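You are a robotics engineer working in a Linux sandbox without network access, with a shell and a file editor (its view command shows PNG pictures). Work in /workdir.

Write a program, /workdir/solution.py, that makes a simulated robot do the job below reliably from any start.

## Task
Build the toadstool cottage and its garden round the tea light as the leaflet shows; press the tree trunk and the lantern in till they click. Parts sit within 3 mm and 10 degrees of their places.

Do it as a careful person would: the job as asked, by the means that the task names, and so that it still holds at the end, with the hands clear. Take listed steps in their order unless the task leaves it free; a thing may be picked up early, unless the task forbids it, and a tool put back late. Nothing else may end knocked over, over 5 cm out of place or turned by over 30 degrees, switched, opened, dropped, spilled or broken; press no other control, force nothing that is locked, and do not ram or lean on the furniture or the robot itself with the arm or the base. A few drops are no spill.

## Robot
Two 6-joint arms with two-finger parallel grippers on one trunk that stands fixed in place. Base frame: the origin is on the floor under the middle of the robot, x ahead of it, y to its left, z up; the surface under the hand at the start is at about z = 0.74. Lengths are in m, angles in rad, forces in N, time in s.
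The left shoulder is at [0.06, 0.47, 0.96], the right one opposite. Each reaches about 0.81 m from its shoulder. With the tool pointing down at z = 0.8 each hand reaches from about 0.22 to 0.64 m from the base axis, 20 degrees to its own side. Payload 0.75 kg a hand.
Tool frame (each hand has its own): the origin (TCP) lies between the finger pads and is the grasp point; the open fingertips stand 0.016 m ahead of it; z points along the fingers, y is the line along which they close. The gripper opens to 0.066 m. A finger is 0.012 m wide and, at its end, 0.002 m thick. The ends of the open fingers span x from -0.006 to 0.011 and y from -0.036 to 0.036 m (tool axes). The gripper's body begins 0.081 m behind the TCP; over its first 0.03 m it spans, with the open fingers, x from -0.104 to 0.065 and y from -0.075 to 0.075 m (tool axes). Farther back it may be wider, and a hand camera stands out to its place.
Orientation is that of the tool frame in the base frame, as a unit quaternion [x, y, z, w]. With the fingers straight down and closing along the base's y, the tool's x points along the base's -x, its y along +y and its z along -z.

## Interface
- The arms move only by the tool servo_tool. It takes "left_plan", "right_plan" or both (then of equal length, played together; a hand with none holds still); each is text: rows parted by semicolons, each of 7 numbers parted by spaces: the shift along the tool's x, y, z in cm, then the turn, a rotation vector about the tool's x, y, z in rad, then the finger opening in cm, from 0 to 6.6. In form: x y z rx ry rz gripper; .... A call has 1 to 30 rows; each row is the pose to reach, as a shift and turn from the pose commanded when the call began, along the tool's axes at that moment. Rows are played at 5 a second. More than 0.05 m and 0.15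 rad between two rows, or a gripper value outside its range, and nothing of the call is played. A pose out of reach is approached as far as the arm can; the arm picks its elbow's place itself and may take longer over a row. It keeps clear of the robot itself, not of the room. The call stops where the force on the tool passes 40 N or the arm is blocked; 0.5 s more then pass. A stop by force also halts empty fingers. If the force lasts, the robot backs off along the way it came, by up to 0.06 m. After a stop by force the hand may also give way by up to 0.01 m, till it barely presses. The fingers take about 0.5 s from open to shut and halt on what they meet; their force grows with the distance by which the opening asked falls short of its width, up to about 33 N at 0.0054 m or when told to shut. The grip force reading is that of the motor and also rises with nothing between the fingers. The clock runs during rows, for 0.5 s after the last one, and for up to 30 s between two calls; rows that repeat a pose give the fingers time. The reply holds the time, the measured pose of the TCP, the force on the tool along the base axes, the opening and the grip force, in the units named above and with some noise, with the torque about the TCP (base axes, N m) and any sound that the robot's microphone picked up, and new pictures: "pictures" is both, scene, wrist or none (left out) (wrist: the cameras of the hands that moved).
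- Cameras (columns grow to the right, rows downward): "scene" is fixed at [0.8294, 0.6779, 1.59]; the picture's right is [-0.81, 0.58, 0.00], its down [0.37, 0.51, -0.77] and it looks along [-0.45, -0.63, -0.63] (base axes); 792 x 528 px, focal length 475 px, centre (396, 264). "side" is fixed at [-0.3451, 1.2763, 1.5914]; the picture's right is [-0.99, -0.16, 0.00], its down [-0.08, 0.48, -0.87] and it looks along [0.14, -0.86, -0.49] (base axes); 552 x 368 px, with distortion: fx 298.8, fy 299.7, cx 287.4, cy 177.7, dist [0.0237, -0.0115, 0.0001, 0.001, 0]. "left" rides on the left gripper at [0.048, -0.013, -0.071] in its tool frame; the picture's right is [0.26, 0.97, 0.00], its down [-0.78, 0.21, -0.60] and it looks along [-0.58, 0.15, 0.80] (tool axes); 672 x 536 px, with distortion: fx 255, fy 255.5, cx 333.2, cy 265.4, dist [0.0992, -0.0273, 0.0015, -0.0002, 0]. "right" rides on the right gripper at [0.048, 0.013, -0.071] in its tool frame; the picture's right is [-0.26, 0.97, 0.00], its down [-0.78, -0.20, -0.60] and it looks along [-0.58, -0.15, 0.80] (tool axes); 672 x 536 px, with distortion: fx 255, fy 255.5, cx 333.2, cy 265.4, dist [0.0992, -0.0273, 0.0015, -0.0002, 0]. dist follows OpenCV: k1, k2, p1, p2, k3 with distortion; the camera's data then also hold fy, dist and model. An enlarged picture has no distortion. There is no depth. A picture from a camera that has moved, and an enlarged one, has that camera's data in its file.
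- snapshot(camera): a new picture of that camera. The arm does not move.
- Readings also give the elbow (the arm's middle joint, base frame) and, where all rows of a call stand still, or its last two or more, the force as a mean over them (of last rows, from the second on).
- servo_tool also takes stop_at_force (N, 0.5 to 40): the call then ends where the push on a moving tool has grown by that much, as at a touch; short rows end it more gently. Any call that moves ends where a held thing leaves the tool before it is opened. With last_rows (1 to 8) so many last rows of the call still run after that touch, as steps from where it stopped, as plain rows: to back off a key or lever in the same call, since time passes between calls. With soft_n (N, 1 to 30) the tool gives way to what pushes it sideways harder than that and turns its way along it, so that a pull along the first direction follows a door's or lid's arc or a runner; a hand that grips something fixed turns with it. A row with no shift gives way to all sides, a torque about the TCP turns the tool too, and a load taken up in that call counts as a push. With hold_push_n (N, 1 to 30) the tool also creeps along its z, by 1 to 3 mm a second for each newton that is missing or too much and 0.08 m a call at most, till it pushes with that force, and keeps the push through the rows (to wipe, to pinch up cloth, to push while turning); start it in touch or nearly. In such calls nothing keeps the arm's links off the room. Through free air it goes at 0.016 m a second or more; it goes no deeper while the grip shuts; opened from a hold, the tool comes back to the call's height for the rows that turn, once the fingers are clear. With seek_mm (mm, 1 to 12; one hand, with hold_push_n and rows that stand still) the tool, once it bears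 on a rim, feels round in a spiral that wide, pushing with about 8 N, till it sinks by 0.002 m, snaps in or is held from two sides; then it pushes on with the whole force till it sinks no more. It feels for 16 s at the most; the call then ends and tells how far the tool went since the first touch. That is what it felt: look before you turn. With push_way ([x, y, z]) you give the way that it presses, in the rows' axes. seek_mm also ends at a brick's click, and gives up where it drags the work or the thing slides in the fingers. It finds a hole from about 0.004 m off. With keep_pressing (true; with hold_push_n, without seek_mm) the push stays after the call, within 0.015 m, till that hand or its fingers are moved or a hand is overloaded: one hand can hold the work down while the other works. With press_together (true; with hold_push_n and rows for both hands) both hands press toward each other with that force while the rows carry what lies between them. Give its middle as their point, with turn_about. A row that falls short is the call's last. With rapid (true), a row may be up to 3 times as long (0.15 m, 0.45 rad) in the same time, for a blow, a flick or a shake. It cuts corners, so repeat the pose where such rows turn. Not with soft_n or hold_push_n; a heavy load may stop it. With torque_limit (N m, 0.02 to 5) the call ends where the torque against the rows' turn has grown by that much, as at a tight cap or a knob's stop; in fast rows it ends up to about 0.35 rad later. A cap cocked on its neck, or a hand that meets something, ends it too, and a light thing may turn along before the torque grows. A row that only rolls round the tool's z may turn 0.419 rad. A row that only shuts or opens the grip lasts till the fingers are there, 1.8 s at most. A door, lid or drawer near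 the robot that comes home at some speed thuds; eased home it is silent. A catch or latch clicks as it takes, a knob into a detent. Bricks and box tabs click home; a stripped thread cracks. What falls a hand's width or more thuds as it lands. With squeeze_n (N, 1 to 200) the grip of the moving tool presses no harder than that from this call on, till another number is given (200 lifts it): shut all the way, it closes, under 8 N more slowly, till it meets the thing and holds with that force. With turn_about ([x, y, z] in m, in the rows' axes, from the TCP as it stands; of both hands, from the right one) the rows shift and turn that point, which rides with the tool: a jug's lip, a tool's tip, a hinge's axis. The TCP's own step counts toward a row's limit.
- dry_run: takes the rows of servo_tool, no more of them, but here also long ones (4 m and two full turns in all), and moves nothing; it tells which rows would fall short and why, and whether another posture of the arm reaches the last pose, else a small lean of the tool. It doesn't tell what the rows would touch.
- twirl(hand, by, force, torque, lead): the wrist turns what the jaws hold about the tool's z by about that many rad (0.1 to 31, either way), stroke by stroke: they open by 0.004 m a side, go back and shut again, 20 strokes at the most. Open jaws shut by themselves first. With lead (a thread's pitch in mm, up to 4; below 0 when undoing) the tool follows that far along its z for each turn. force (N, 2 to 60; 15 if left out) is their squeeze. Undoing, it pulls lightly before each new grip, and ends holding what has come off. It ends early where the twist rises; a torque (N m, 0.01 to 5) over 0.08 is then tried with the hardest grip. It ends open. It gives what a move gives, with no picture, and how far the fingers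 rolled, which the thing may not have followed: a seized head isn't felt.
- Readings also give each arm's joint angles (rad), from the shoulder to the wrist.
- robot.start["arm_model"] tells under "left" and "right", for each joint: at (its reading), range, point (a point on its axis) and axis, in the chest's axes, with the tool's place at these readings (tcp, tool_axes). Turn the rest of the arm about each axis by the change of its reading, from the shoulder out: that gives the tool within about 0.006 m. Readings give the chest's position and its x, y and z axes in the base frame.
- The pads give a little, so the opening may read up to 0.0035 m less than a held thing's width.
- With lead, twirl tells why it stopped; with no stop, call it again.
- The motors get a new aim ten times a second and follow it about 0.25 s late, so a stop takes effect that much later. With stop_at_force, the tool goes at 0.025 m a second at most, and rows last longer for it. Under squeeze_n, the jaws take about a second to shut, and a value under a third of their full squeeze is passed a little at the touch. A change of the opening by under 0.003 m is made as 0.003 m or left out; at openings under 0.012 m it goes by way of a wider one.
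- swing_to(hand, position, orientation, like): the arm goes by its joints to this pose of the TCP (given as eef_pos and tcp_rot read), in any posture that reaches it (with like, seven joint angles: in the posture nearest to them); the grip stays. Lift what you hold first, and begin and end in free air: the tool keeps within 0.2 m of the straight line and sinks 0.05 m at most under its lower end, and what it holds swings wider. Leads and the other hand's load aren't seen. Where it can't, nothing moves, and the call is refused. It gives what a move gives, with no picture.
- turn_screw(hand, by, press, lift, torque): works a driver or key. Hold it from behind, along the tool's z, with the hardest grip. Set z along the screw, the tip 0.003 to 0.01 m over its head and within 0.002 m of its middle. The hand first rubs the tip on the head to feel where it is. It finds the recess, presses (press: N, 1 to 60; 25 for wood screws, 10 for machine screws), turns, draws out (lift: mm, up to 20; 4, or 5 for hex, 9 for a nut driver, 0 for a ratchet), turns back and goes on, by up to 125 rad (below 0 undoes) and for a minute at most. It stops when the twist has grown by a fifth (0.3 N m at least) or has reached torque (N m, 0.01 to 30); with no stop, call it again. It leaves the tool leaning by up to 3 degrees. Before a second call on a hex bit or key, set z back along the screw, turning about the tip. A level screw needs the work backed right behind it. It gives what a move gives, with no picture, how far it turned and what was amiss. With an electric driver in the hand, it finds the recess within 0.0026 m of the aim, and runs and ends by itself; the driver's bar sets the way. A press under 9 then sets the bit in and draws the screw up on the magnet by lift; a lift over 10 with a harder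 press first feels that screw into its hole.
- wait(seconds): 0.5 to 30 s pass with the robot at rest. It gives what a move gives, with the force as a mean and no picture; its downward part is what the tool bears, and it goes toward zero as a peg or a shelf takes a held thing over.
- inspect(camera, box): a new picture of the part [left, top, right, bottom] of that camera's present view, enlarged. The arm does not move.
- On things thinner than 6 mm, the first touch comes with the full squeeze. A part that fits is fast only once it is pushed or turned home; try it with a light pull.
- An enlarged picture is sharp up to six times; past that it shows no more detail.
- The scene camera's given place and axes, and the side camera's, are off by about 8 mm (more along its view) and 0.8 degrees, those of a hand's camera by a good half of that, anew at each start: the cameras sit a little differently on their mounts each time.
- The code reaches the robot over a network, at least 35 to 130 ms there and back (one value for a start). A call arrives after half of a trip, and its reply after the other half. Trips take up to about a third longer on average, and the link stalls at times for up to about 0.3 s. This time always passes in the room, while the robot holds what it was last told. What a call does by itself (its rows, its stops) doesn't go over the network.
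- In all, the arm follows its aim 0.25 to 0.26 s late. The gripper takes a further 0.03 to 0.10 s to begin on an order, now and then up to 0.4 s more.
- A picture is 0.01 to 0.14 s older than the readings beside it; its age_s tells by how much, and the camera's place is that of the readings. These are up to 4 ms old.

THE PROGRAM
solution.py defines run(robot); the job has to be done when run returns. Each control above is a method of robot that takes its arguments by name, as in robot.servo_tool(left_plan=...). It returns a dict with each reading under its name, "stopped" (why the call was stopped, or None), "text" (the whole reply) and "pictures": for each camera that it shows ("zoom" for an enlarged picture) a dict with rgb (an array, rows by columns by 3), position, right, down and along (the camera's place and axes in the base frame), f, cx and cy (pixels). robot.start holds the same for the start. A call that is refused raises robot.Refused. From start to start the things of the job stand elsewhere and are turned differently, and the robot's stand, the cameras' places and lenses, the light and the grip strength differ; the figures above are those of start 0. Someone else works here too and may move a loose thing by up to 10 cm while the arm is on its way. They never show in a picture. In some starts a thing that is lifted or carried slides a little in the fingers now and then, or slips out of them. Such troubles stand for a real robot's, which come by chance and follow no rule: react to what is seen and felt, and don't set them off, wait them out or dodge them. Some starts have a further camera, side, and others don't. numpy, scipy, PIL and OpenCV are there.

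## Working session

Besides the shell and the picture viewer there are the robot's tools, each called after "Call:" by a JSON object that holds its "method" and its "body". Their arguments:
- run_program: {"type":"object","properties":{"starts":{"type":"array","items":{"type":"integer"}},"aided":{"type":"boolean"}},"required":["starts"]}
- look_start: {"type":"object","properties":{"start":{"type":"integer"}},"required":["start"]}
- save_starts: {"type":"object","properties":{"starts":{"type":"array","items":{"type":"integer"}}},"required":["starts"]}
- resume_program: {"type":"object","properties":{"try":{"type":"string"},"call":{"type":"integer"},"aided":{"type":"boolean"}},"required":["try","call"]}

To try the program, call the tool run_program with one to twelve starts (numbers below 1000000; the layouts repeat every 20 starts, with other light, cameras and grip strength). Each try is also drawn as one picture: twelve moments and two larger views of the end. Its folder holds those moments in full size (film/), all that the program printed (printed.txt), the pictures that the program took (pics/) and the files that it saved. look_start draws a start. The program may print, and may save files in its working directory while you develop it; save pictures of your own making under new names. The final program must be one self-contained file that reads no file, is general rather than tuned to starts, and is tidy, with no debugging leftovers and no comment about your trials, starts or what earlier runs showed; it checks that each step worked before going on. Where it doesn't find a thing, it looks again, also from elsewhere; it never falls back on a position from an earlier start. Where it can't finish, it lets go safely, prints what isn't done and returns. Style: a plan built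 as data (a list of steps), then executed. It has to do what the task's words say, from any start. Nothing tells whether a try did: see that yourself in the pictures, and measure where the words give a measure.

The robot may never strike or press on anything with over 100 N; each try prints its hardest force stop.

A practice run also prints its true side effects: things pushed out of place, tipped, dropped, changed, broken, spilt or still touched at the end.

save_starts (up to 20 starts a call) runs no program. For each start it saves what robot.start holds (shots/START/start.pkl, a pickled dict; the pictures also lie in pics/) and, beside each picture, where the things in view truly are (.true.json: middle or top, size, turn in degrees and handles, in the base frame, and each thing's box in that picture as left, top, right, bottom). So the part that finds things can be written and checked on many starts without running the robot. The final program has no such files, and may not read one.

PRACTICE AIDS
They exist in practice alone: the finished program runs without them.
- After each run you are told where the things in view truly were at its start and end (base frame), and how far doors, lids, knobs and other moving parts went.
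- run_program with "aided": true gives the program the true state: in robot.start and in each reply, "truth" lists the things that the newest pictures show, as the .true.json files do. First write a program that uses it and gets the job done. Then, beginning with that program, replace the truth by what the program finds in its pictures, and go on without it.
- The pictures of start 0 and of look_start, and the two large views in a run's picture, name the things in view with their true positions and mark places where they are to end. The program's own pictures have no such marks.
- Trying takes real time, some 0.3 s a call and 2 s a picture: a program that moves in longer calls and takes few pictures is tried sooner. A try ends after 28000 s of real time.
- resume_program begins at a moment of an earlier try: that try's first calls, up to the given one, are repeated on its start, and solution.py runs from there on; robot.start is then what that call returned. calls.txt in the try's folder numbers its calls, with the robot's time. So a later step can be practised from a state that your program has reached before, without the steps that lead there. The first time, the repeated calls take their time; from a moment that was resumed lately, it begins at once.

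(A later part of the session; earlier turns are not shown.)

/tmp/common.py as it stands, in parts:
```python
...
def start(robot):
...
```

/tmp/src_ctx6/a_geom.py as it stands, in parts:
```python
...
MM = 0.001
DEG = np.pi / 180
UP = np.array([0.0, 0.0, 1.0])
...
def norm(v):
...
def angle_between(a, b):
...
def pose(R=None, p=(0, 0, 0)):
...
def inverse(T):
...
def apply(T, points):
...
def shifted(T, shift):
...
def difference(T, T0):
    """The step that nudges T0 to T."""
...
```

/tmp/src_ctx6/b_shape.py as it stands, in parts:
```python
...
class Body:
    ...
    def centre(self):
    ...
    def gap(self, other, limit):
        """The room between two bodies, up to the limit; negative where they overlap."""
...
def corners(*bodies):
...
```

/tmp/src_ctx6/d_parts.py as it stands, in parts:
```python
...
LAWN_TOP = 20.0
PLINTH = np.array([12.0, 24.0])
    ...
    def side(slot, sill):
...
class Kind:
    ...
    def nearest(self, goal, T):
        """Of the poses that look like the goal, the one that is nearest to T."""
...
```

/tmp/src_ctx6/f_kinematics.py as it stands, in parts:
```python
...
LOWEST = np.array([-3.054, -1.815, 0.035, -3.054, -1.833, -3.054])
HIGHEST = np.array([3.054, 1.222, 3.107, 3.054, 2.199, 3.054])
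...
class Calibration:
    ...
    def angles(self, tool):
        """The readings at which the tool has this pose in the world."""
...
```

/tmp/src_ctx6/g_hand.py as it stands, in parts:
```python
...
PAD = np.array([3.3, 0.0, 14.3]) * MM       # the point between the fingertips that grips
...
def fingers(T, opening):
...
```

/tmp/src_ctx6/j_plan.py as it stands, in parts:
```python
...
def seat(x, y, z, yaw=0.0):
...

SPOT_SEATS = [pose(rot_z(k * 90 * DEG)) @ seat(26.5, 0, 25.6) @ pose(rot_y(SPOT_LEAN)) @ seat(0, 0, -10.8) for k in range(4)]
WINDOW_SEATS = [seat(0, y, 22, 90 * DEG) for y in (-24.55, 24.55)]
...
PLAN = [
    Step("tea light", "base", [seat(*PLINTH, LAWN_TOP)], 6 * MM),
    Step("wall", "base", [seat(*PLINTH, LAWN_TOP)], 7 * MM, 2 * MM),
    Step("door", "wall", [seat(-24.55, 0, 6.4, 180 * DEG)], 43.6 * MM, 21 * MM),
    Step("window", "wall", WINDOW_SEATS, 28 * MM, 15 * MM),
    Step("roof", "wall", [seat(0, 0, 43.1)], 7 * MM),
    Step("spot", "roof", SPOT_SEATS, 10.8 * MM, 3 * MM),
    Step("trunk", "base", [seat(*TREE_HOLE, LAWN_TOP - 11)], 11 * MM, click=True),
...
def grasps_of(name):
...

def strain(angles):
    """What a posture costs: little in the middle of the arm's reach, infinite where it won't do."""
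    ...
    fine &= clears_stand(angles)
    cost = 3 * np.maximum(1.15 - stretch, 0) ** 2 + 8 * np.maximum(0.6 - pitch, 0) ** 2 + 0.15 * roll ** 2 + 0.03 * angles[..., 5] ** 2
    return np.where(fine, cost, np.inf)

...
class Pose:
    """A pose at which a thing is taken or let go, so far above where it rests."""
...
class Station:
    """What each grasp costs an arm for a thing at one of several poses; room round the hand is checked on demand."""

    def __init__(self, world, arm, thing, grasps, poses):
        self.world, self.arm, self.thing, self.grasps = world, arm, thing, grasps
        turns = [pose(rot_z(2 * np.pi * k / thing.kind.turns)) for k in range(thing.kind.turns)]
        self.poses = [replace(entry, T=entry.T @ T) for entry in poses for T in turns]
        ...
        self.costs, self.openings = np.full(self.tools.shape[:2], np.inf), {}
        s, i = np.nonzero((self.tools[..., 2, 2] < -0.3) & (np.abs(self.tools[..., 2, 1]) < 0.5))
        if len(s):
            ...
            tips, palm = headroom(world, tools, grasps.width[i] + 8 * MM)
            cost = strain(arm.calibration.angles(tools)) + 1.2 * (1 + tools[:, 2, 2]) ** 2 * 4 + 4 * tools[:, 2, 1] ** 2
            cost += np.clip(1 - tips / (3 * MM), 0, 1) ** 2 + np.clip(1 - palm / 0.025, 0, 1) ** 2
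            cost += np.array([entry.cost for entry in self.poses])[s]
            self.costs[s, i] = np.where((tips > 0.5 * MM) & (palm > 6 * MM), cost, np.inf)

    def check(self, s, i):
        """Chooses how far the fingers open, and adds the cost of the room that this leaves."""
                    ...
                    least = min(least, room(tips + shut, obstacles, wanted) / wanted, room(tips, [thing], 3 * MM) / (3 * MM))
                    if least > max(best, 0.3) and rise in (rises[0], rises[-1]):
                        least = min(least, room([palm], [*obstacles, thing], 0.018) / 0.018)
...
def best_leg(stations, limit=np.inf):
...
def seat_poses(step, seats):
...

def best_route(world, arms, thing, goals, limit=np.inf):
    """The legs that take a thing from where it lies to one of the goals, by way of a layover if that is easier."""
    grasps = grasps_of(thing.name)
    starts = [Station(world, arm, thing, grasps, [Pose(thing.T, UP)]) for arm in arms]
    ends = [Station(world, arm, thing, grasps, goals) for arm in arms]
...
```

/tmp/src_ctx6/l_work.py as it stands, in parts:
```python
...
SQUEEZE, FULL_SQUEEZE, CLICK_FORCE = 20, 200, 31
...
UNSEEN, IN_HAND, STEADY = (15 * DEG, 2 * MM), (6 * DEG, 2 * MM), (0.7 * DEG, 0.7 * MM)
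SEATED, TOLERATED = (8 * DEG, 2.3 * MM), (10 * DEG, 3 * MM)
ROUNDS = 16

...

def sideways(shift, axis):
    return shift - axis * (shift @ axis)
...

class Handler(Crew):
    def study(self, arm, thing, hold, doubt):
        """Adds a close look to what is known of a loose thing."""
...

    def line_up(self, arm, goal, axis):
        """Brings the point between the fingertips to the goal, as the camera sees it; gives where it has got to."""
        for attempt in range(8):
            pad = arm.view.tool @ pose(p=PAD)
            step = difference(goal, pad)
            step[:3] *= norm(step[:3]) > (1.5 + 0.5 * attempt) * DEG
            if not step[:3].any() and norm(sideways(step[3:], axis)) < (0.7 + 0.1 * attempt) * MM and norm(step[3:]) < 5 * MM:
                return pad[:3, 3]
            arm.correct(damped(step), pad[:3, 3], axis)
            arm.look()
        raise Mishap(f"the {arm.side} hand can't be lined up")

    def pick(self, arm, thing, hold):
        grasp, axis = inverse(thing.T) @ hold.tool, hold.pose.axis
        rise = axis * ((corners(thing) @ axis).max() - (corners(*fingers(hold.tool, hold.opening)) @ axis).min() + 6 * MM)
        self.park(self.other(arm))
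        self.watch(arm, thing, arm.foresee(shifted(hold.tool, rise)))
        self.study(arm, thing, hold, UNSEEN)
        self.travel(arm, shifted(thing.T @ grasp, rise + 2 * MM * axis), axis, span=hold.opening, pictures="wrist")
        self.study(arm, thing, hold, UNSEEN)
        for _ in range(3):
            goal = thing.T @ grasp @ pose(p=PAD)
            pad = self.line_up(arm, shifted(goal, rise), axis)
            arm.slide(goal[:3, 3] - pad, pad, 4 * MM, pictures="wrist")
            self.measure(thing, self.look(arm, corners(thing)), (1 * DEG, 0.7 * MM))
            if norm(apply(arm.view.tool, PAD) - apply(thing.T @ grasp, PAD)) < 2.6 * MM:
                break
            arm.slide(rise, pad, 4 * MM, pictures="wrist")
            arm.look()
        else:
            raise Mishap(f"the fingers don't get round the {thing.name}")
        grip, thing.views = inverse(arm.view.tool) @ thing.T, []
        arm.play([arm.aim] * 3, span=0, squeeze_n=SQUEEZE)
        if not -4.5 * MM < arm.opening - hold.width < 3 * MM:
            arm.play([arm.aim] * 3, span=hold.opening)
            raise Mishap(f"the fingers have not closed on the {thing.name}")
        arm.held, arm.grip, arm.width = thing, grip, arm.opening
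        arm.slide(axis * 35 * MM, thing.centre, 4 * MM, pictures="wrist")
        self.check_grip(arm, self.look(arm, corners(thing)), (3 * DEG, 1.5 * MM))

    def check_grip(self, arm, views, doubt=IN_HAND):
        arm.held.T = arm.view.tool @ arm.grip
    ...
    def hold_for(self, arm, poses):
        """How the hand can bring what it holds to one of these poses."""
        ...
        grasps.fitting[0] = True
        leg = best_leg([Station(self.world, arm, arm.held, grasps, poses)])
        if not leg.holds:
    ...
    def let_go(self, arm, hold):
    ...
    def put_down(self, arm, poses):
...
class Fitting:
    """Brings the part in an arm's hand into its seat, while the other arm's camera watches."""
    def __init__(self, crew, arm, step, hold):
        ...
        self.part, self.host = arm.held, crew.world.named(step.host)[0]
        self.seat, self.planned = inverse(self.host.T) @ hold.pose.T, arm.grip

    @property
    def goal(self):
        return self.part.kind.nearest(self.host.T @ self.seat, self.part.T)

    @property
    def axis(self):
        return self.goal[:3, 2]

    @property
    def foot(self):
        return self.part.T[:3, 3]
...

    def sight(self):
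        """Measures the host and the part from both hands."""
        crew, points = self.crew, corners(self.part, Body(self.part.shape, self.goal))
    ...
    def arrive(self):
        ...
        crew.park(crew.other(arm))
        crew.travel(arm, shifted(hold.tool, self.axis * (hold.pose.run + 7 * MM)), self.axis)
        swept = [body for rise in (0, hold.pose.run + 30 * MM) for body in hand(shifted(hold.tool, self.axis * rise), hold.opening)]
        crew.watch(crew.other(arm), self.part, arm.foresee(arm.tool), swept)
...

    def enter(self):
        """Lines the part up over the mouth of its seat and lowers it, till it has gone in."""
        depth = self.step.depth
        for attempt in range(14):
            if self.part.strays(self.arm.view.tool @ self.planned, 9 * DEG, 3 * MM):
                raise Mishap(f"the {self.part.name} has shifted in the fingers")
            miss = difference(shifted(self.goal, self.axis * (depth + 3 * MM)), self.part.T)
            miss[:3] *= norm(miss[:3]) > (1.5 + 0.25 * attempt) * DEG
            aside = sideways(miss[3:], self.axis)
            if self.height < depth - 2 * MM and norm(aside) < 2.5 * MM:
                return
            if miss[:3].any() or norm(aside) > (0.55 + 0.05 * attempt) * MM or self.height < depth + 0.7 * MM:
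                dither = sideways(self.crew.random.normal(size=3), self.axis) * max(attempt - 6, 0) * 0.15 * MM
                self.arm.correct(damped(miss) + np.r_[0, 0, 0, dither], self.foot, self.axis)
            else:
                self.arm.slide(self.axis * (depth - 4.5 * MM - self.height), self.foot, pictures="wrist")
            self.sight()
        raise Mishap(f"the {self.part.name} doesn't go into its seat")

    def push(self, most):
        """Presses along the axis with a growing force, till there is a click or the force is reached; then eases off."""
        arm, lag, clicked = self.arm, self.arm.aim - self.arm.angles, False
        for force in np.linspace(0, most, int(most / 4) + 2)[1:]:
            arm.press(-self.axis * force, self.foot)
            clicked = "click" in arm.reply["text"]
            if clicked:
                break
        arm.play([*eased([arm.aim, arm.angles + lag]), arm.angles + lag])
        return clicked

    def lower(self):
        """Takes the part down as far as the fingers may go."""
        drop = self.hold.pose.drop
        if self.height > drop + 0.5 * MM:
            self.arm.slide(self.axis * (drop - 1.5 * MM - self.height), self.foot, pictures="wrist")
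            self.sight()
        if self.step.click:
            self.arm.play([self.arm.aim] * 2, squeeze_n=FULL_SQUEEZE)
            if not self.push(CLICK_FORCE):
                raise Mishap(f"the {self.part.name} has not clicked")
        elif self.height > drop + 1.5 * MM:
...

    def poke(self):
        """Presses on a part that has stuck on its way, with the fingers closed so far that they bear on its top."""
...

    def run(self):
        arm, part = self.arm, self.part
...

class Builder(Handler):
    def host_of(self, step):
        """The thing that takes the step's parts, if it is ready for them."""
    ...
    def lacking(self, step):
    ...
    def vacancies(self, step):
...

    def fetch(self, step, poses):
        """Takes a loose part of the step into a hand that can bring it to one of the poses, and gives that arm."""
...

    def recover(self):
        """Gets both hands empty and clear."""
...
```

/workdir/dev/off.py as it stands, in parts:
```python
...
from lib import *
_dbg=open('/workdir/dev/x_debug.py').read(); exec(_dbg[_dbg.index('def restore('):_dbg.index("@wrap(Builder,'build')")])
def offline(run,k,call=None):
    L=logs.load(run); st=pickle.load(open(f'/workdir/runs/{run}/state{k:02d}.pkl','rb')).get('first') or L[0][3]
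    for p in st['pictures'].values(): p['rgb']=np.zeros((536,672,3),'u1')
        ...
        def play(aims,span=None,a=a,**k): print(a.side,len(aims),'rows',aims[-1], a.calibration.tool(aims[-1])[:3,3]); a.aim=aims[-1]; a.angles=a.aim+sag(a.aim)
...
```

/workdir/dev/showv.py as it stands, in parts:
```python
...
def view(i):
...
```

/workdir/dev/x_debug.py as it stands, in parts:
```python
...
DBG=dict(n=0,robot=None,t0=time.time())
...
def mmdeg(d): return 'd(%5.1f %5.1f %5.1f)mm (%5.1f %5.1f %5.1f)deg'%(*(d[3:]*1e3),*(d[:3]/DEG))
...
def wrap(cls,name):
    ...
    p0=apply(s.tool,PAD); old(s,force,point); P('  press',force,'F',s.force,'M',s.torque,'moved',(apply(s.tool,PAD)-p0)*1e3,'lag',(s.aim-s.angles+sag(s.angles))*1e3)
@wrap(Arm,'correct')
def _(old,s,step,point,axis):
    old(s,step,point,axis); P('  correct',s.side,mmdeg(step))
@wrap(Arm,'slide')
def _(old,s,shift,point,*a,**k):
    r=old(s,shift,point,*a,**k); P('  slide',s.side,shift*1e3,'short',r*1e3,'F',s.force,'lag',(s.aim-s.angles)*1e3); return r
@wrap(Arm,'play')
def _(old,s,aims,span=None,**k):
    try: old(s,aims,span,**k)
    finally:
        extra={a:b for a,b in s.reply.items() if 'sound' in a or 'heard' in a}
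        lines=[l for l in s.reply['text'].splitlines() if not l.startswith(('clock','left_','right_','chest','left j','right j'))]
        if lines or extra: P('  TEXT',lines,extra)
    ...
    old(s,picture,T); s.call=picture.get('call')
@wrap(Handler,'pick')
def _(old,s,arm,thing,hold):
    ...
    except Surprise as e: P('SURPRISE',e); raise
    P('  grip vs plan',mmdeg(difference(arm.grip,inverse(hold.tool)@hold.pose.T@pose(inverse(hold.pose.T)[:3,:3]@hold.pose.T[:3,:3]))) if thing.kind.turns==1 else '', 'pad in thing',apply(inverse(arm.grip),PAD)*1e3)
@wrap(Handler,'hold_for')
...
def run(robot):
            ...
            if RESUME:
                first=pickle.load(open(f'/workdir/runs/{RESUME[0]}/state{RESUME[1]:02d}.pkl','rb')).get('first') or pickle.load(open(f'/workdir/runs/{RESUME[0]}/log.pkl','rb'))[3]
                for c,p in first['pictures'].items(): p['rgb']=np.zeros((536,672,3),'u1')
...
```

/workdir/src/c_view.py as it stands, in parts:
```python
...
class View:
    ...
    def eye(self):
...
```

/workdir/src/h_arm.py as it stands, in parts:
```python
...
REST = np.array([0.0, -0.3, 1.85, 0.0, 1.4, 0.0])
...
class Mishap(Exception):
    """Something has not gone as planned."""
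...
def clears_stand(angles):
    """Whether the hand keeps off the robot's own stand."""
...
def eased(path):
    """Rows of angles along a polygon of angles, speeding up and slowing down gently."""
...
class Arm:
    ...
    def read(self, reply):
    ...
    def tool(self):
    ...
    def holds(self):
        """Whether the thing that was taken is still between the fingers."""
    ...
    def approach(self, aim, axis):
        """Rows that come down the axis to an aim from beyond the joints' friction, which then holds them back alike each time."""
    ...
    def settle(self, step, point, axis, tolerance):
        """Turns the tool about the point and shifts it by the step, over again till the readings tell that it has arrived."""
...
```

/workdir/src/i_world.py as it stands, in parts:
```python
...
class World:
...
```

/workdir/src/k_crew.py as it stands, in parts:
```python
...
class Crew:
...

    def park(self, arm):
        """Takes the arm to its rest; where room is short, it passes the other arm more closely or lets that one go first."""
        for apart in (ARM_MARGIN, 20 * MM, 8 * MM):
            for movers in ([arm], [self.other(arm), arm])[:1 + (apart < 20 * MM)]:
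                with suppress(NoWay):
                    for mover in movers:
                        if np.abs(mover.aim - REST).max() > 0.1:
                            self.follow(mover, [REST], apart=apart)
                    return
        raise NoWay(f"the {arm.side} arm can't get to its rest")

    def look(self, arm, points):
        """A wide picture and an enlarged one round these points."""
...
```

```bash
cd /workdir && cat > dev/ed.py <<'E'
def sub(path, old, new):
    path='/workdir/'+path; s=open(path).read(); assert s.count(old)==1,(path,s.count(old),old); open(path,'w').write(s.replace(old,new))
def between(path, first, last, new):
    """replaces from the start of first up to (not including) last"""
    path='/workdir/'+path; s=open(path).read(); i=s.index(first); j=s.index(last,i+1) if last else len(s); open(path,'w').write(s[:i]+new+s[j:])
E
python3 - <<'E'
import sys; sys.path.insert(0,'/workdir/dev')
from ed import *
between('src/k_crew.py','    def park(self','    def look(self','''    def park(self, arm):
        """Takes the arm to its rest; where room is short, it passes the other arm more closely."""
        if np.abs(arm.aim - REST).max() > 0.1:
            for apart in (ARM_MARGIN, 20 * MM):
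                with suppress(NoWay):
                    return self.follow(arm, [REST], apart=apart)
            self.follow(arm, [REST], apart=5 * MM)

''')
P='src/j_plan.py'
sub(P,'@ seat(0, 0, -10.8) for k','@ seat(0.25, 0, -10.35) for k')
sub(P,'SPOT_SEATS, 10.8 * MM','SPOT_SEATS, 10.35 * MM')
sub(P,'[seat(*PLINTH, LAWN_TOP)], 6 * MM),','[seat(*PLINTH, LAWN_TOP)], 6 * MM, 3 * MM),')
between(P,'def strain(','    cost = 3 *','''def strain(angles, leeway=0.0):
    """What a posture costs: little in the middle of the arm's reach, infinite where it won't do."""
    stretch, roll, pitch = angles[..., 2], np.abs(angles[..., 3]), angles[..., 4]
    spare = np.minimum(angles - LOWEST, HIGHEST - angles).min(-1)
    fine = (np.min([spare - 0.12, stretch - 0.55, pitch - 0.25, 2.1 - roll], axis=0) > -leeway) & clears_stand(angles)
''')
sub(P,'''    def __init__(self, world, arm, thing, grasps, poses):
        self.world, self.arm, self.thing, self.grasps = world, arm, thing, grasps
''','''    def __init__(self, world, arm, thing, grasps, poses, leeway=0.0):
        self.world, self.arm, self.thing, self.grasps = world, arm, thing, grasps
        self.least_room = 0.3 - 2.5 * leeway
''')
sub(P,'(self.tools[..., 2, 2] < -0.3) & (np.abs(self.tools[..., 2, 1]) < 0.5))','(self.tools[..., 2, 2] < leeway - 0.3) & (np.abs(self.tools[..., 2, 1]) < 0.5 + leeway))')
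sub(P,'strain(arm.calibration.angles(tools))','strain(arm.calibration.angles(tools), leeway)')
sub(P,'(tips > 0.5 * MM) & (palm > 6 * MM)','(tips > (0.5 - 10 * leeway) * MM) & (palm > (6 - 30 * leeway) * MM)')
s=open('/workdir/'+P).read().replace('max(best, 0.3)','max(best, self.least_room)'); open('/workdir/'+P,'w').write(s)
sub(P,'def best_route(world, arms, thing, goals, limit=np.inf):','def best_route(world, arms, thing, axis, goals, limit=np.inf):')
sub(P,'"""The legs that take a thing from where it lies to one of the goals,','"""The legs that take a thing up along the axis and to one of the goals,')
sub(P,'[Pose(thing.T, UP)]','[Pose(thing.T, axis)]')

W='src/l_work.py'
sub(W,'SEATED, TOLERATED = (8 * DEG, 2.3 * MM), (10 * DEG, 3 * MM)\n','''SEATED, TOLERATED = (12 * DEG, 2.3 * MM), (15 * DEG, 3 * MM)
HOVER = 4.5 * MM        # how far over the mouth of its seat a part is lined up
UNCLICKED = 0.7 * MM    # a part that has not clicked stands higher than this over its seat
''')
between(W,'def sideways(','class Handler','')
between(W,'    def line_up(','    def check_grip(','''    def line_up(self, arm, goal, axis):
        """Brings the point between the fingertips to the goal, as the camera sees it; gives where it has got to."""
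        for attempt in range(6):
            pad = arm.view.tool @ pose(p=PAD)
            step = difference(goal, pad)
            step[:3] *= norm(step[:3]) > (1.5 + 0.5 * attempt) * DEG
            if not step[:3].any() and norm(sideways(step[3:], axis)) < (0.9 + 0.15 * attempt) * MM and norm(step[3:]) < 5 * MM:
                return pad[:3, 3]
            arm.settle(step, pad[:3, 3], axis, 0.7 * MM)
            arm.look()
        raise Mishap(f"the {arm.side} hand can't be lined up")

    def grasp(self, arm, thing, hold):
        """Shuts the fingers on a thing, while the other arm's camera helps to find it."""
        grasp, axis = inverse(thing.T) @ hold.tool, hold.pose.axis
        rise = axis * ((corners(thing) @ axis).max() - (corners(*fingers(hold.tool, hold.opening)) @ axis).min() + 6 * MM)
        self.park(self.other(arm))
        self.watch(arm, thing, arm.foresee(shifted(hold.tool, rise)))
        self.study(arm, thing, hold, UNSEEN)
        self.travel(arm, shifted(thing.T @ grasp, rise + 2 * MM * axis), axis, span=hold.opening, pictures="wrist")
        self.study(arm, thing, hold, UNSEEN)
        lead = np.zeros(3)
        for attempt in range(5):
            goal = shifted(thing.T @ grasp @ pose(p=PAD), lead)
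            pad = self.line_up(arm, shifted(goal, rise), axis)
            arm.slide(goal[:3, 3] - pad, pad, 4 * MM, pictures="wrist")
            self.measure(thing, self.look(arm, corners(thing)), (1 * DEG, 0.7 * MM))
            miss = apply(thing.T @ grasp, PAD) - apply(arm.view.tool, PAD)
            if norm(miss) < (2 + 0.3 * attempt) * MM:
                break
            lead += np.clip(0.6 * miss, -1.5 * MM, 1.5 * MM)
            arm.slide(rise, pad, 4 * MM, pictures="wrist")
            arm.look()
        else:
            raise Mishap(f"the fingers don't get round the {thing.name}")
        grip, thing.views = inverse(arm.view.tool) @ thing.T, []
        arm.play([arm.aim] * 3, span=0, squeeze_n=SQUEEZE)
        if not -4.5 * MM < arm.opening - hold.width < 3 * MM:
            arm.play([arm.aim] * 3, span=hold.opening)
            raise Mishap(f"the fingers have not closed on the {thing.name}")
        arm.held, arm.grip, arm.width = thing, grip, arm.opening

    def lift(self, arm, axis):
        arm.slide(axis * 35 * MM, arm.held.centre, 4 * MM, pictures="wrist")
        self.check_grip(arm, self.look(arm, corners(arm.held)), (3 * DEG, 1.5 * MM))

''')
sub(W,'"""Shuts the fingers on a thing, while the other arm\'s camera helps to find it."""','"""Looks at a thing from two sides, and shuts the fingers on it."""')
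sub(W,'Station(self.world, arm, arm.held, grasps, poses)])','Station(self.world, arm, arm.held, grasps, poses, leeway=0.1)])')
sub(W,'''        self.seat, self.planned = inverse(self.host.T) @ hold.pose.T, arm.grip
''','''        self.seat, self.planned = inverse(self.host.T) @ hold.pose.T, arm.grip
        for listener in crew.arms:
            listener.heard = ""
''')
sub(W,'''    def sight(self):
''','''    @property
    def entered(self):
        return self.height < self.step.depth - 2 * MM and norm(sideways(self.foot - self.goal[:3, 3], self.axis)) < 2.5 * MM

    @property
    def clicked(self):
        return any(sound in arm.heard for arm in self.crew.arms for sound in ("snap", "click"))

    def sight(self):
''')
sub(W,'''        crew.travel(arm, shifted(hold.tool, self.axis * (hold.pose.run + 7 * MM)), self.axis)
''','''        if not self.entered:
            crew.travel(arm, shifted(hold.tool, self.axis * (hold.pose.run + HOVER + 4 * MM)), self.axis)
''')
between(W,'    def enter(self):','    def poke(self):','''    def enter(self):
        """Lines the part up over the mouth of its seat and lowers it, till it has gone in."""
        arm, depth, failures = self.arm, self.step.depth, 0
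        for attempt in range(14):
            if self.entered:
                return
            if self.part.strays(arm.view.tool @ self.planned, 9 * DEG, 3 * MM):
                raise Mishap(f"the {self.part.name} has shifted in the fingers")
            miss = difference(shifted(self.goal, self.axis * (depth + HOVER)), self.part.T)
            miss[:3] *= norm(miss[:3]) > (1.5 + 0.25 * attempt) * DEG
            if miss[:3].any() or norm(sideways(miss[3:], self.axis)) > (0.6 + 0.05 * attempt) * MM or self.height < depth + 0.7 * MM:
                dither = sideways(self.crew.random.normal(size=3), self.axis) * min(failures * 0.15, 0.5) * MM
                arm.settle(miss + np.r_[0, 0, 0, dither], self.foot, self.axis, 0.45 * MM)
            else:
                over = arm.aim
                arm.slide(self.axis * (depth - 4.5 * MM - self.height), self.foot, pictures="wrist")
                self.sight()
                if self.entered:
                    return
                arm.play(arm.approach(over, self.axis))
                failures += 1
            self.sight()
        raise Mishap(f"the {self.part.name} doesn't go into its seat")

    def push(self, most):
        """Presses along the axis with a growing force, till there is a click or the force is reached; then eases off."""
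        arm, lag = self.arm, self.arm.aim - self.arm.angles
        for force in np.linspace(0, most, int(most / 4) + 2)[1:]:
            if not self.clicked:
                arm.press(-self.axis * force, self.foot)
        arm.play([*eased([arm.aim, arm.angles + lag]), arm.angles + lag])

    def lower(self):
        """Takes the part down as far as the fingers may go."""
        drop = self.hold.pose.drop
        if self.height > drop + 0.5 * MM:
            self.arm.slide(self.axis * (drop - 1.5 * MM - self.height), self.foot, pictures="wrist")
            self.sight()
        if self.step.click:
            self.arm.play([self.arm.aim] * 2, squeeze_n=FULL_SQUEEZE)
            self.push(CLICK_FORCE)
        elif self.height > drop + 1.5 * MM:
            self.push(8)

''')
between(W,'    def run(self):','class Builder','''    def check(self):
        """Looks whether the part that has been let go sits in its seat, and helps it down if it has stuck."""
        part, held_at = self.part, self.part.T
        try:
            part.T = self.goal
            self.sight()
        except Mishap:
            part.T = held_at
            self.sight()
        if self.step.click and not self.clicked and self.height > UNCLICKED:
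            raise Mishap(f"the {part.name} has not clicked")
        if part.strays(self.goal, *SEATED) and self.entered and self.height > 0:
            self.poke()
        if part.strays(self.goal, *SEATED):
            raise Mishap(f"the {part.name} is not in its seat")
        part.T, part.host = part.kind.nearest(part.T, self.host.T @ self.seat), self.host

    def run(self):
        try:
            self.arrive()
            self.enter()
        except Mishap:
            if self.step.click and self.entered:
                self.crew.let_go(self.arm, self.hold)
            elif self.height < self.step.depth + 2 * HOVER:
                with suppress(Mishap):
                    self.arm.slide(self.axis * (max(self.step.depth - self.height, 0) + 12 * MM), self.foot, 4 * MM)
            raise
        try:
            self.lower()
        finally:
            self.crew.let_go(self.arm, self.hold)
        self.check()


''')
between(W,'    def fetch(self','    def recover(self','''    def is_lodged(self, part, step):
        """Whether a loose part sticks in one of the step's seats."""
        feet = [apply(inverse(T), part.T[:3, 3]) for T in self.vacancies(step) if angle_between(T[:3, 2], part.T[:3, 2]) < 20 * DEG]
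        return any(norm(foot[:2]) < 2.5 * MM and -3 * MM < foot[2] < step.depth - 2 * MM for foot in feet)

    def choose(self, step, poses):
        """A loose part of the step, and the legs that take it to one of the poses."""
        loose = [part for part in self.world.named(step.part) if not part.host]
        for part in sorted(loose, key=lambda part: (not self.is_lodged(part, step), -abs(part.centre[1]))):
            route, _ = best_route(self.world, self.arms, part, part.T[:3, 2] if self.is_lodged(part, step) else UP, poses)
            if route:
                return part, route
        raise Mishap(f"there is no way to take the {step.part} to its place" if loose else f"the {step.part} has not been found")

    def fetch(self, step, poses):
        """Takes a loose part of the step into a hand that can bring it to one of the poses, and gives that arm."""
        for _ in range(6):
            part, route = self.choose(step, poses)
            arm, (start, end) = route[0].arm, route[0].holds
            with suppress(Surprise):
                self.grasp(arm, part, start)
                if step.click and self.is_lodged(part, step):
                    return arm
                self.lift(arm, start.pose.axis)
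                if len(route) == 1:
                    return arm
                self.put_down(arm, [end.pose])
        raise Mishap(f"the {step.part} can't be taken in the right way")

    def build(self, step):
        """Puts one more of the step's parts in."""
        poses = seat_poses(step, self.vacancies(step))
        arm = self.fetch(step, poses)
        for tries_left in (3, 2, 1, 0):
            try:
                return Fitting(self, arm, step, self.hold_for(arm, poses)).run()
            except Mishap as mishap:
                if not (tries_left and arm.holds) or isinstance(mishap, NoWay):
                    raise
                print(f"Once more, as {mishap}.")

''')
# debug wrappers
D='dev/x_debug.py'
between(D,"@wrap(Arm,'correct')","@wrap(Arm,'play')",'''@wrap(Arm,'correct')
def _(old,s,*a):
    DBG['corr']=DBG.get('corr',0)+1; old(s,*a)
@wrap(Arm,'settle')
def _(old,s,step,point,axis,tol):
    DBG['corr']=0; local=apply(inverse(s.tool),point); old(s,step,point,axis,tol); P('  settle',s.side,mmdeg(step),'x%d'%DBG['corr'],'left',(point+step[3:]-apply(s.tool,local))*1e3)
@wrap(Arm,'slide')
def _(old,s,shift,point,*a,**k):
    local=apply(inverse(s.tool),point); old(s,shift,point,*a,**k); P('  slide',s.side,shift*1e3,'short',(point+shift-apply(s.tool,local))*1e3,'F',s.force)
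''')
sub(D,"'right_','chest',","'right_','chest','stops so far',")
sub(D,"@wrap(Handler,'pick')","@wrap(Handler,'grasp')")
sub(D,"P('  grip vs plan'","P('  held'")
E
dev/go && sed -i 's/route,cost=best_route(W,arms,th,goals)/route,cost=best_route(W,arms,th,UP,goals)/' dev/t_plan.py && cat > dev/t_plan.py <<'E'
# t_plan.py [layout ...]: plans the whole job on surveyed worlds
from off import *
def tilt(h): return '%.0f%s'%(np.degrees(np.arccos(-h.tool[2,2])),'' if h.tool[2,0]<=0.02 else 'u')
def simulate(b,label,stop=None):
    line=[]; t0=time.time(); W=b.world
    for step in PLAN:
        while b.lacking(step):
            if not b.host_of(step): line.append(step.part+':NOHOST'); break
            t1=time.time(); seats=b.vacancies(step); goals=seat_poses(step,seats)
            try:
                th,route=b.choose(step,goals); h=route[-1].holds[-1]; th.T=h.pose.T; cost=sum(l.cost for l in route)
                line.append(f"{step.part[:4]}:{cost:.1f}"+''.join(f"{l.arm.side[0].upper()}{tilt(l.holds[0])}>{tilt(l.holds[1])}" for l in route)+(f"d{h.pose.drop*1e3:.0f}" if h.pose.drop else '')+(f"[{time.time()-t1:.0f}s]" if time.time()-t1>4 else ''))
            except Mishap as e:
                loose=[t for t in W.named(step.part) if not t.host]
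                if stop and loose: return step,loose,goals
                line.append(step.part.upper()+(':NONE' if loose else ':MISSING'))
                if not loose: loose=[Thing(step.part,np.eye(4))]; W.things.append(loose[0])
                th=loose[0]; th.T=seats[0]
            th.host=b.host_of(step)
    print(label,'%.0fs'%(time.time()-t0),' '.join(line))
def run_of(s): return [r for r in (f'022_start{s}',f'023_start{s}') if os.path.exists(f'/workdir/runs/{r}/state00.pkl')][0]
if __name__=='__main__':
    for s in sys.argv[1:]: simulate(offline(run_of(s),0),s)
E
(dev/py dev/t_plan.py 0 1 2 3 4 5 6 7 8 9 > /tmp/p1.txt 2>&1 &  dev/py dev/t_plan.py 10 11 12 13 14 15 16 17 18 19 > /tmp/p2.txt 2>&1; wait); cat /tmp/p1.txt /tmp/p2.txt
```

```text
2410 lines
0 9s TEA LIGHT:MISSING WALL:MISSING DOOR:MISSING WINDOW:MISSING WINDOW:MISSING ROOF:MISSING SPOT:NONE SPOT:MISSING SPOT:MISSING SPOT:MISSING trun:0.0R15>15 larg:3.0L0>0R15>15[5s] medi:1.8R38>37 smal:1.1L38u>38u fenc:0.4R30>30 fenc:10.9R46>45uL60>30u lant:0.5R33u>37
1 9s tea :0.2R8>8 wall:0.5R30>30 door:0.2R0>0 wind:7.5L47>45uR8>8 wind:0.4R14>15 roof:0.1R15>15 spot:0.6L7u>35u spot:1.1L15u>42u spot:0.3R15>14u spot:0.8R37>14d3 trun:0.0R7>8 larg:3.0L8>8R8>8 medi:0.1R15u>8 smal:3.0L8>8R8>8 fenc:0.2R22u>23u fenc:0.7R16>15 lant:1.6R35>52u
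2 7s tea :1.0L37>37d3 wall:1.5L37u>37u door:6.2R30>30L45>45d9 wind:1.8L37>37d3 WINDOW:NONE roof:0.8L38>37 spot:0.8L15>42 spot:1.1L15>41 spot:1.5R23>47d3 SPOT:NONE trun:0.5R30>30 larg:3.7L15>15R30>30 medi:0.5R14>37 smal:3.6L15>15R30>30 fenc:1.7R32>30 fenc:8.8R47u>45L52>37u lant:1.2R35u>52
3 12s TEA LIGHT:MISSING WALL:MISSING DOOR:MISSING WINDOW:MISSING WINDOW:MISSING ROOF:MISSING SPOT:MISSING SPOT:MISSING SPOT:MISSING SPOT:MISSING trun:0.3R30>30 larg:2.9L10u>30ud18[6s] medi:0.5R30>30 smal:0.7L30>30 fenc:0.6R29>30 fenc:9.5R46u>45L60>30u lant:4.2R6u>4uL41>45u
4 14s tea :0.4L23>22d3 wall:0.6L20>30 door:0.6L23>23 wind:0.6L22u>22u wind:0.8L29>30 roof:1.5R45>45 spot:0.2L24u>28 spot:0.2L1>28 spot:1.8L36>23d3 spot:2.2L44>20d3 trun:0.5R30>30 larg:2.8L30u>30ud18[6s] medi:0.6R29>30 smal:0.8L29>30 fenc:0.9R37>37 fenc:9.3R46u>45L60>30u lant:1.3R43>45u
5 11s tea :1.0R37>37d3 wall:1.0L30u>30u door:0.8L30>30 wind:0.9L23>22 wind:1.8R13u>37ud9 roof:0.8R38>37 spot:0.3L1>28 spot:1.1L30>24d3 spot:2.1L44>29d3 spot:2.0L53>27d3 trun:0.2R23>22 larg:3.2L0>0R30>30 medi:0.4R23>22 smal:2.4L38>38d3 fenc:0.4R29>30 fenc:8.9R46u>45L52>37u lant:1.7L35>52u
6 12s tea :0.6L3>30d3 wall:1.8L22u>22u door:5.2R38>37d21 wind:1.8R36>37d3 wind:1.2L23>22 roof:0.7R37>37 spot:0.4L8>35 spot:0.5L5u>36u spot:1.8R36>37d3 spot:2.3L52>31d3 trun:0.1R23>22 larg:3.2L8>8R23>22 medi:0.3R22>22 smal:3.5L53>52d3 fenc:0.4R22u>22u fenc:8.9R46u>45L52>37u lant:2.1R43>45u
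7 15s tea :0.1L8>8 wall:3.5L9>22L8>8 door:0.4L0>0 wind:0.4L1>0 wind:0.5L15>15 roof:0.9R37>37 spot:0.1L8u>21 spot:0.1L8u>21 spot:0.9L37>15d3 SPOT:NONE trun:0.2R23>22 larg:1.5L15u>15ud5[6s] medi:0.5R22>22 smal:0.4L22>23 fenc:0.4R30>30 fenc:9.3R46u>45L45>45ud3 lant:1.4R42>45u
8 11s tea :0.3L15>15 wall:0.3L22>22 door:0.5L15>15 wind:0.6L13>15 wind:1.0L30>30 roof:0.4R30>30 spot:0.1L7u>21 spot:0.7L9>15d3 spot:1.2L43>24d3 spot:1.3L45>21d3 trun:0.1R15>15 larg:0.1R23>22 medi:0.1R6>22 smal:0.8L30>30 fenc:0.3R22u>22u fenc:8.8R46u>45L38u>52 lant:1.6R27u>60
9 9s tea :0.9L38>38d3 wall:1.6L38u>37u door:2.9L45>45d9 wind:1.7L37>37d3 WINDOW:NONE roof:1.4R45>45 spot:0.7L7>35 spot:1.1L14>42 spot:5.3L30>31uR24>41ud3 SPOT:NONE trun:0.5R30>30 larg:3.8L15>15R30>30 medi:0.7R30>30 smal:3.6L15>15R30>30 fenc:1.7R32>30 fenc:8.9R47u>45L52>38u lant:5.2R24>19uR41u>45
10 10s tea :1.1R38>38d3 wall:0.9L30u>30u door:2.8R37>38d6 wind:0.9L29>30 wind:2.2R38>38d6 roof:0.8R37u>38u spot:0.3L6>36 spot:0.4L7u>35u spot:2.1L52>27d3 spot:2.1L53>31d3 trun:0.2R23>23 larg:0.2R22>23 medi:1.1R37>38 smal:2.4L37>37d3 fenc:0.4R30>30 fenc:9.1R39u>52L52>37u lant:1.3R42>45u
11 18s tea :0.2R11>8u WALL:NONE door:5.7L39u>38R8>8 wind:8.6R37u>53R0>1 wind:6.4R37u>53R8>7 ROOF:MISSING spot:1.7R10u>32d3 SPOT:MISSING SPOT:MISSING SPOT:MISSING trun:0.0R15>14 larg:3.0L15>15R8>7 medi:0.4R15>30 smal:3.0L8>8R8>7 fenc:0.3R23u>22u fenc:0.6R15>15 lant:4.5R8u>4uR41>45u
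12 14s tea :0.5L1>30d3 wall:0.8L20>30 door:1.8R37>37d6 wind:2.0R37>37d3 wind:0.8L30>30 roof:0.7R37>37 spot:0.4L14u>35 spot:0.5L13>35 spot:4.6L45>28d3 spot:1.9L51>27d3 trun:0.2R22>22 larg:3.2L0>0R23>22 medi:0.2R22>22 smal:2.4L37>37d3 fenc:0.4R30>30 fenc:9.0R46u>45L52>37u lant:7.3R40>41R41u>45
13 14s tea :0.6L30>30d3 wall:0.8L30>30 door:1.0L23>22 wind:1.5L38>37d3 wind:2.0R38u>37ud9 roof:0.8R38>37 spot:0.3L8>35 spot:0.4L8>35 spot:2.0L52>27d3 spot:2.6L44>28d3 trun:0.2R23>22 larg:3.6L0>0R30>30 medi:0.2R2>30 smal:2.4L37>37d3 fenc:0.4R30>30 fenc:9.0R46u>45L52>37u lant:3.2R45>60u
14 12s tea :0.6R30>30d3 wall:0.8L30u>30u door:1.3L22>23 wind:1.0L31>30 wind:0.6R22>22 roof:0.2R22>22 spot:0.3L7>36 spot:0.5L7>35 spot:1.5R45>24d3 spot:0.1R1>28 trun:0.0R15>15 larg:3.0L0>0R15>15 medi:0.1R14>15 smal:3.0L7>8R15>15 fenc:0.3R23u>22u fenc:8.8R46u>45L45>45u lant:4.4R4>4uR42>45u
15 16s tea :0.8R4>37d3 WALL:MISSING door:1.3L23>23 wind:0.8L29>30 wind:3.5R38>37d3 roof:0.7R37>37 spot:0.3L1>28 spot:0.4L8>36 spot:1.5R30>32d3 spot:4.9R37>24uL14>47d3 trun:0.1R23>22 larg:3.4L8>22R23>22 medi:0.2R23>22 smal:2.2L37>37d3 fenc:0.4R22u>22u fenc:9.1R46u>45L52>37u LANTERN:NONE
16 9s tea :0.4L8u>23d3 wall:0.5L15>15 door:3.5R1>0L22>23 wind:3.4R8u>8uL22>23 wind:0.8L31>30 roof:1.5R45>45 spot:0.1L8u>21 spot:0.7L13>13u spot:1.3L45>24d3 spot:1.4L45>21d3 trun:0.5R30>30 larg:0.6R30>30 medi:0.7R30>30 smal:0.7L30>30 fenc:0.9R38>37 fenc:9.3R46u>45L60>30u lant:2.0R48>53u
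17 12s tea :0.5L4u>30d3 wall:0.3L23u>22u door:0.7L15>15 wind:0.6L22u>22u wind:4.0R7>8L30>30 roof:1.4R45>45 spot:0.1L7u>20 spot:0.2L1>28 spot:1.3L45>24d3 spot:1.4L45>21d3 trun:0.4R30>30 larg:2.7L30u>30ud18[5s] medi:0.6R30>30 smal:0.8L30>30 fenc:0.7R29>30 fenc:9.4R46u>45L60>30u lant:1.4R50>37u
18 12s tea :1.0R30u>30ud3 wall:1.0L30>30 door:1.3L23>23 wind:0.8L31>30 wind:2.0L39>37d3 roof:0.7R37>37 spot:0.4L9>35 spot:1.1L16>21d3 spot:1.9R37>37d3 spot:1.4L32>27d3 trun:0.1R23>22 larg:3.2L0>0R23>22 medi:0.3R5>30 smal:2.5L38>38d3 fenc:0.4R30>30 fenc:9.0R46u>45L52>38u lant:4.1R11u>4R41u>45
19 13s tea :0.3L23>22d3 wall:1.8L45>45 door:0.4L15>15 wind:0.4L16>15 WINDOW:NONE roof:1.4R45>45 spot:0.1L8u>20 spot:0.2L7u>21 spot:1.2L45>24d3 spot:1.2L43>21d3 trun:0.4R30>30 larg:2.6L30u>30ud18[6s] medi:0.5R30>30 smal:0.6L29>30 fenc:0.7R30>30 fenc:9.5R46u>45L60>30u lant:1.2R35u>52
```

```bash
cd /workdir && mkdir -p runs/good && for s in $(seq 0 19); do d=runs/022_start$s; [ -f $d/state00.pkl ] || d=runs/023_start$s; k=00; case $s in 0|3|11) k=01;; esac; cp $d/state$k.pkl runs/good/state$(printf %02d $s).pkl; done; sed -i "s/^def run_of.*//; s/offline(run_of(s),0)/offline('good',int(s))/" dev/t_plan.py && sed -i "s/L=logs.load(run); st=/L=logs.load(run) if call else None; st=/" dev/off.py && cat > /tmp/t.py <<'E'
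import sys; sys.path.insert(0,'/workdir/dev')
from t_plan import *
for s in sys.argv[1:]:
    b=offline('good',int(s)); r=simulate(b,s,True)
    if not r: continue
    step,loose,goals=r; g=grasps_of(step.part); base=b.world.named('base')[0]
    print('LAYOUT',s,step.part,'base',base.T[:3,3]*1e3,'yaw %.0f'%np.degrees(np.arctan2(base.T[1,0],base.T[0,0])),'goals',[T[:3,3]*1e3 for T in b.vacancies(step)])
    for th in loose:
        print('  at',th.T[:3,3]*1e3,'z',th.T[:3,2],'x',th.T[:3,0],'near',[(o.name,round(th.gap(o,0.05)*1e3)) for o in b.world.things+[] if o is not th and th.gap(o,0.05)<0.035])
        for a in b.arms:
            out=[]
            for poses in ([Pose(th.T,UP)],goals):
                for lee in (0,0.1):
                    S=Station(b.world,a,th,g,poses,lee); n=np.isfinite(S.costs).sum(); l=best_leg([S]); out.append('%d:%.1f'%(n,l.cost)+(' t'+tilt(l.holds[0]) if l.holds else ''))
            print('    ',a.side,out)
E
dev/py /tmp/t.py 0 3 11 2 9 7 15 19
```

```text
LAYOUT 0 window base [520.03  -0.12   0.03] yaw -0 goals [array([532.01,  48.43,  42.04])]
  at [610.05  67.91   0.02] z [0.   0.01 1.  ] x [ 0.96  0.29 -0.01] near [('base', 27)]
     left ['0:inf', '16:0.9 t45', '404:0.6 t30', '451:0.6 t30']
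     right ['0:inf', '0:inf', '0:inf', '48:inf']
3 13s wall:0.2L23>23 door:4.1L37>38d21 wind:0.6L15u>15u wind:1.1L29>30 roof:1.4R45>45 spot:0.1L7u>21 spot:0.2L1>28 spot:1.2L45>24d3 spot:1.3L45>21d3 trun:0.5R30>30 larg:3.2L13u>30ud18[6s] medi:0.6R30u>30u smal:0.7L29>30 fenc:0.9R38u>38u fenc:9.4R46u>45L60>30u lant:4.2R6u>4uL41>45u
LAYOUT 11 wall base [ 465.01 -142.43    0.07] yaw -3 goals [array([ 478.25, -119.09,   20.07])]
  at [ 418.32 -194.68   56.57] z [ 0.83  0.56 -0.  ] x [ 0.22 -0.33 -0.92] near [('base', 0), ('trunk', 0), ('tea light', 27), ('window', -4)]
     left ['0:inf', '0:inf', '0:inf', '11:2.0 t53']
     right ['102:inf', '109:3.8 t23', '434:0.0 t8', '469:0.0 t8']
LAYOUT 2 window base [579.9    0.05   0.07] yaw 0 goals [array([591.98,  -0.47,  42.05])]
  at [ 435.87 -171.91    0.04] z [0.   0.01 1.  ] x [-0.75  0.67 -0.  ] near [('roof', 27)]
     left ['0:inf', '0:inf', '0:inf', '78:2.8 t52']
     right ['85:0.0 t0', '101:0.0 t0', '0:inf', '110:2.7 t52']
LAYOUT 9 window base [579.94   0.04   0.04] yaw 0 goals [array([591.96,  -0.46,  42.04])]
  at [371.17  -8.05   0.52] z [-0.01 -0.01  1.  ] x [0.42 0.91 0.02] near []
     left ['77:0.0 t8', '84:0.0 t8', '0:inf', '96:2.7 t52']
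     right ['84:0.1 t1', '99:0.1 t1', '0:inf', '97:2.7 t52']
LAYOUT 7 spot base [479.9   49.93   0.12] yaw -0 goals [array([513.57,  74.16,  79.57])]
  at [601.89  37.01  -9.03] z [ 0.01 -0.01  1.  ] x [ 1.    0.08 -0.01] near []
     left ['16:inf', '37:inf', '317:0.4 t18', '389:0.4 t18']
     right ['0:inf', '0:inf', '80:3.2 t61', '124:3.2 t61']
LAYOUT 15 lantern base [519.88  -9.94   0.06] yaw 0 goals [array([493.92, -71.95,   8.96])]
  at [ 614.11 -209.      5.41] z [0.22 0.97 0.05] x [-0.21  0.09 -0.97] near [('rack', 5)]
     left ['0:inf', '0:inf', '218:0.3 t38', '328:0.3 t38']
     right ['54:inf', '118:4.7 t33', '853:0.0 t15', '1139:0.0 t15']
LAYOUT 19 window base [519.9   59.92   0.08] yaw -0 goals [array([531.93,  59.39,  42.07])]
  at [644.64 302.32  -2.2 ] z [ 0.64 -0.77  0.  ] x [ 0.04  0.03 -1.  ] near [('rack', 24)]
     left ['18:1.7 t23', '22:1.7 t23', '440:0.5 t30', '493:0.5 t30']
     right ['0:inf', '0:inf', '0:inf', '83:inf']
```

```bash
cd /workdir && cp runs/022_start11/state01.pkl /tmp/x.pkl; ls runs/022_start11/*.pkl | tr '\n' ' '; python3 - <<'E'
import sys; sys.path.insert(0,'/workdir/dev')
from ed import *
P='src/j_plan.py'
sub(P,'WINDOW_SEATS, 28 * MM, 15 * MM','WINDOW_SEATS, 28 * MM, 21 * MM')
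E
cp runs/022_start11/state02.pkl runs/good/state11.pkl; dev/py /tmp/t.py 11 2 9
```

```text
runs/022_start11/log.pkl runs/022_start11/notes.pkl runs/022_start11/state00.pkl runs/022_start11/state01.pkl runs/022_start11/state02.pkl runs/022_start11/state03.pkl runs/022_start11/state04.pkl runs/022_start11/state05.pkl runs/022_start11/state06.pkl runs/022_start11/state07.pkl runs/022_start11/state08.pkl runs/022_start11/state09.pkl runs/022_start11/state10.pkl 11 10s door:0.2R7>7 wind:0.6R30>30 wind:0.3R7>8 roof:0.0R15>15 spot:0.7L7>36 spot:1.3L15u>42u spot:1.1R39>14d3 spot:0.5R22>7ud3 trun:0.0R7>8 larg:3.0L15>15R8>8 medi:0.4R14>30 smal:3.0L8>8R8>8 fenc:0.2R15u>15u fenc:0.7R16>15 lant:4.4R8>4R41>45u
LAYOUT 2 window base [579.9    0.05   0.07] yaw 0 goals [array([591.98,  -0.47,  42.05])]
  at [ 435.87 -171.91    0.04] z [0.   0.01 1.  ] x [-0.75  0.67 -0.  ] near [('roof', 27)]
     left ['0:inf', '0:inf', '0:inf', '118:2.8 t52']
     right ['85:0.0 t0', '101:0.0 t0', '0:inf', '156:2.7 t52']
LAYOUT 9 window base [579.94   0.04   0.04] yaw 0 goals [array([591.96,  -0.46,  42.04])]
  at [371.17  -8.05   0.52] z [-0.01 -0.01  1.  ] x [0.42 0.91 0.02] near []
     left ['77:0.0 t8', '84:0.0 t8', '0:inf', '141:2.7 t52']
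     right ['84:0.1 t1', '99:0.1 t1', '0:inf', '140:2.7 t52']
```

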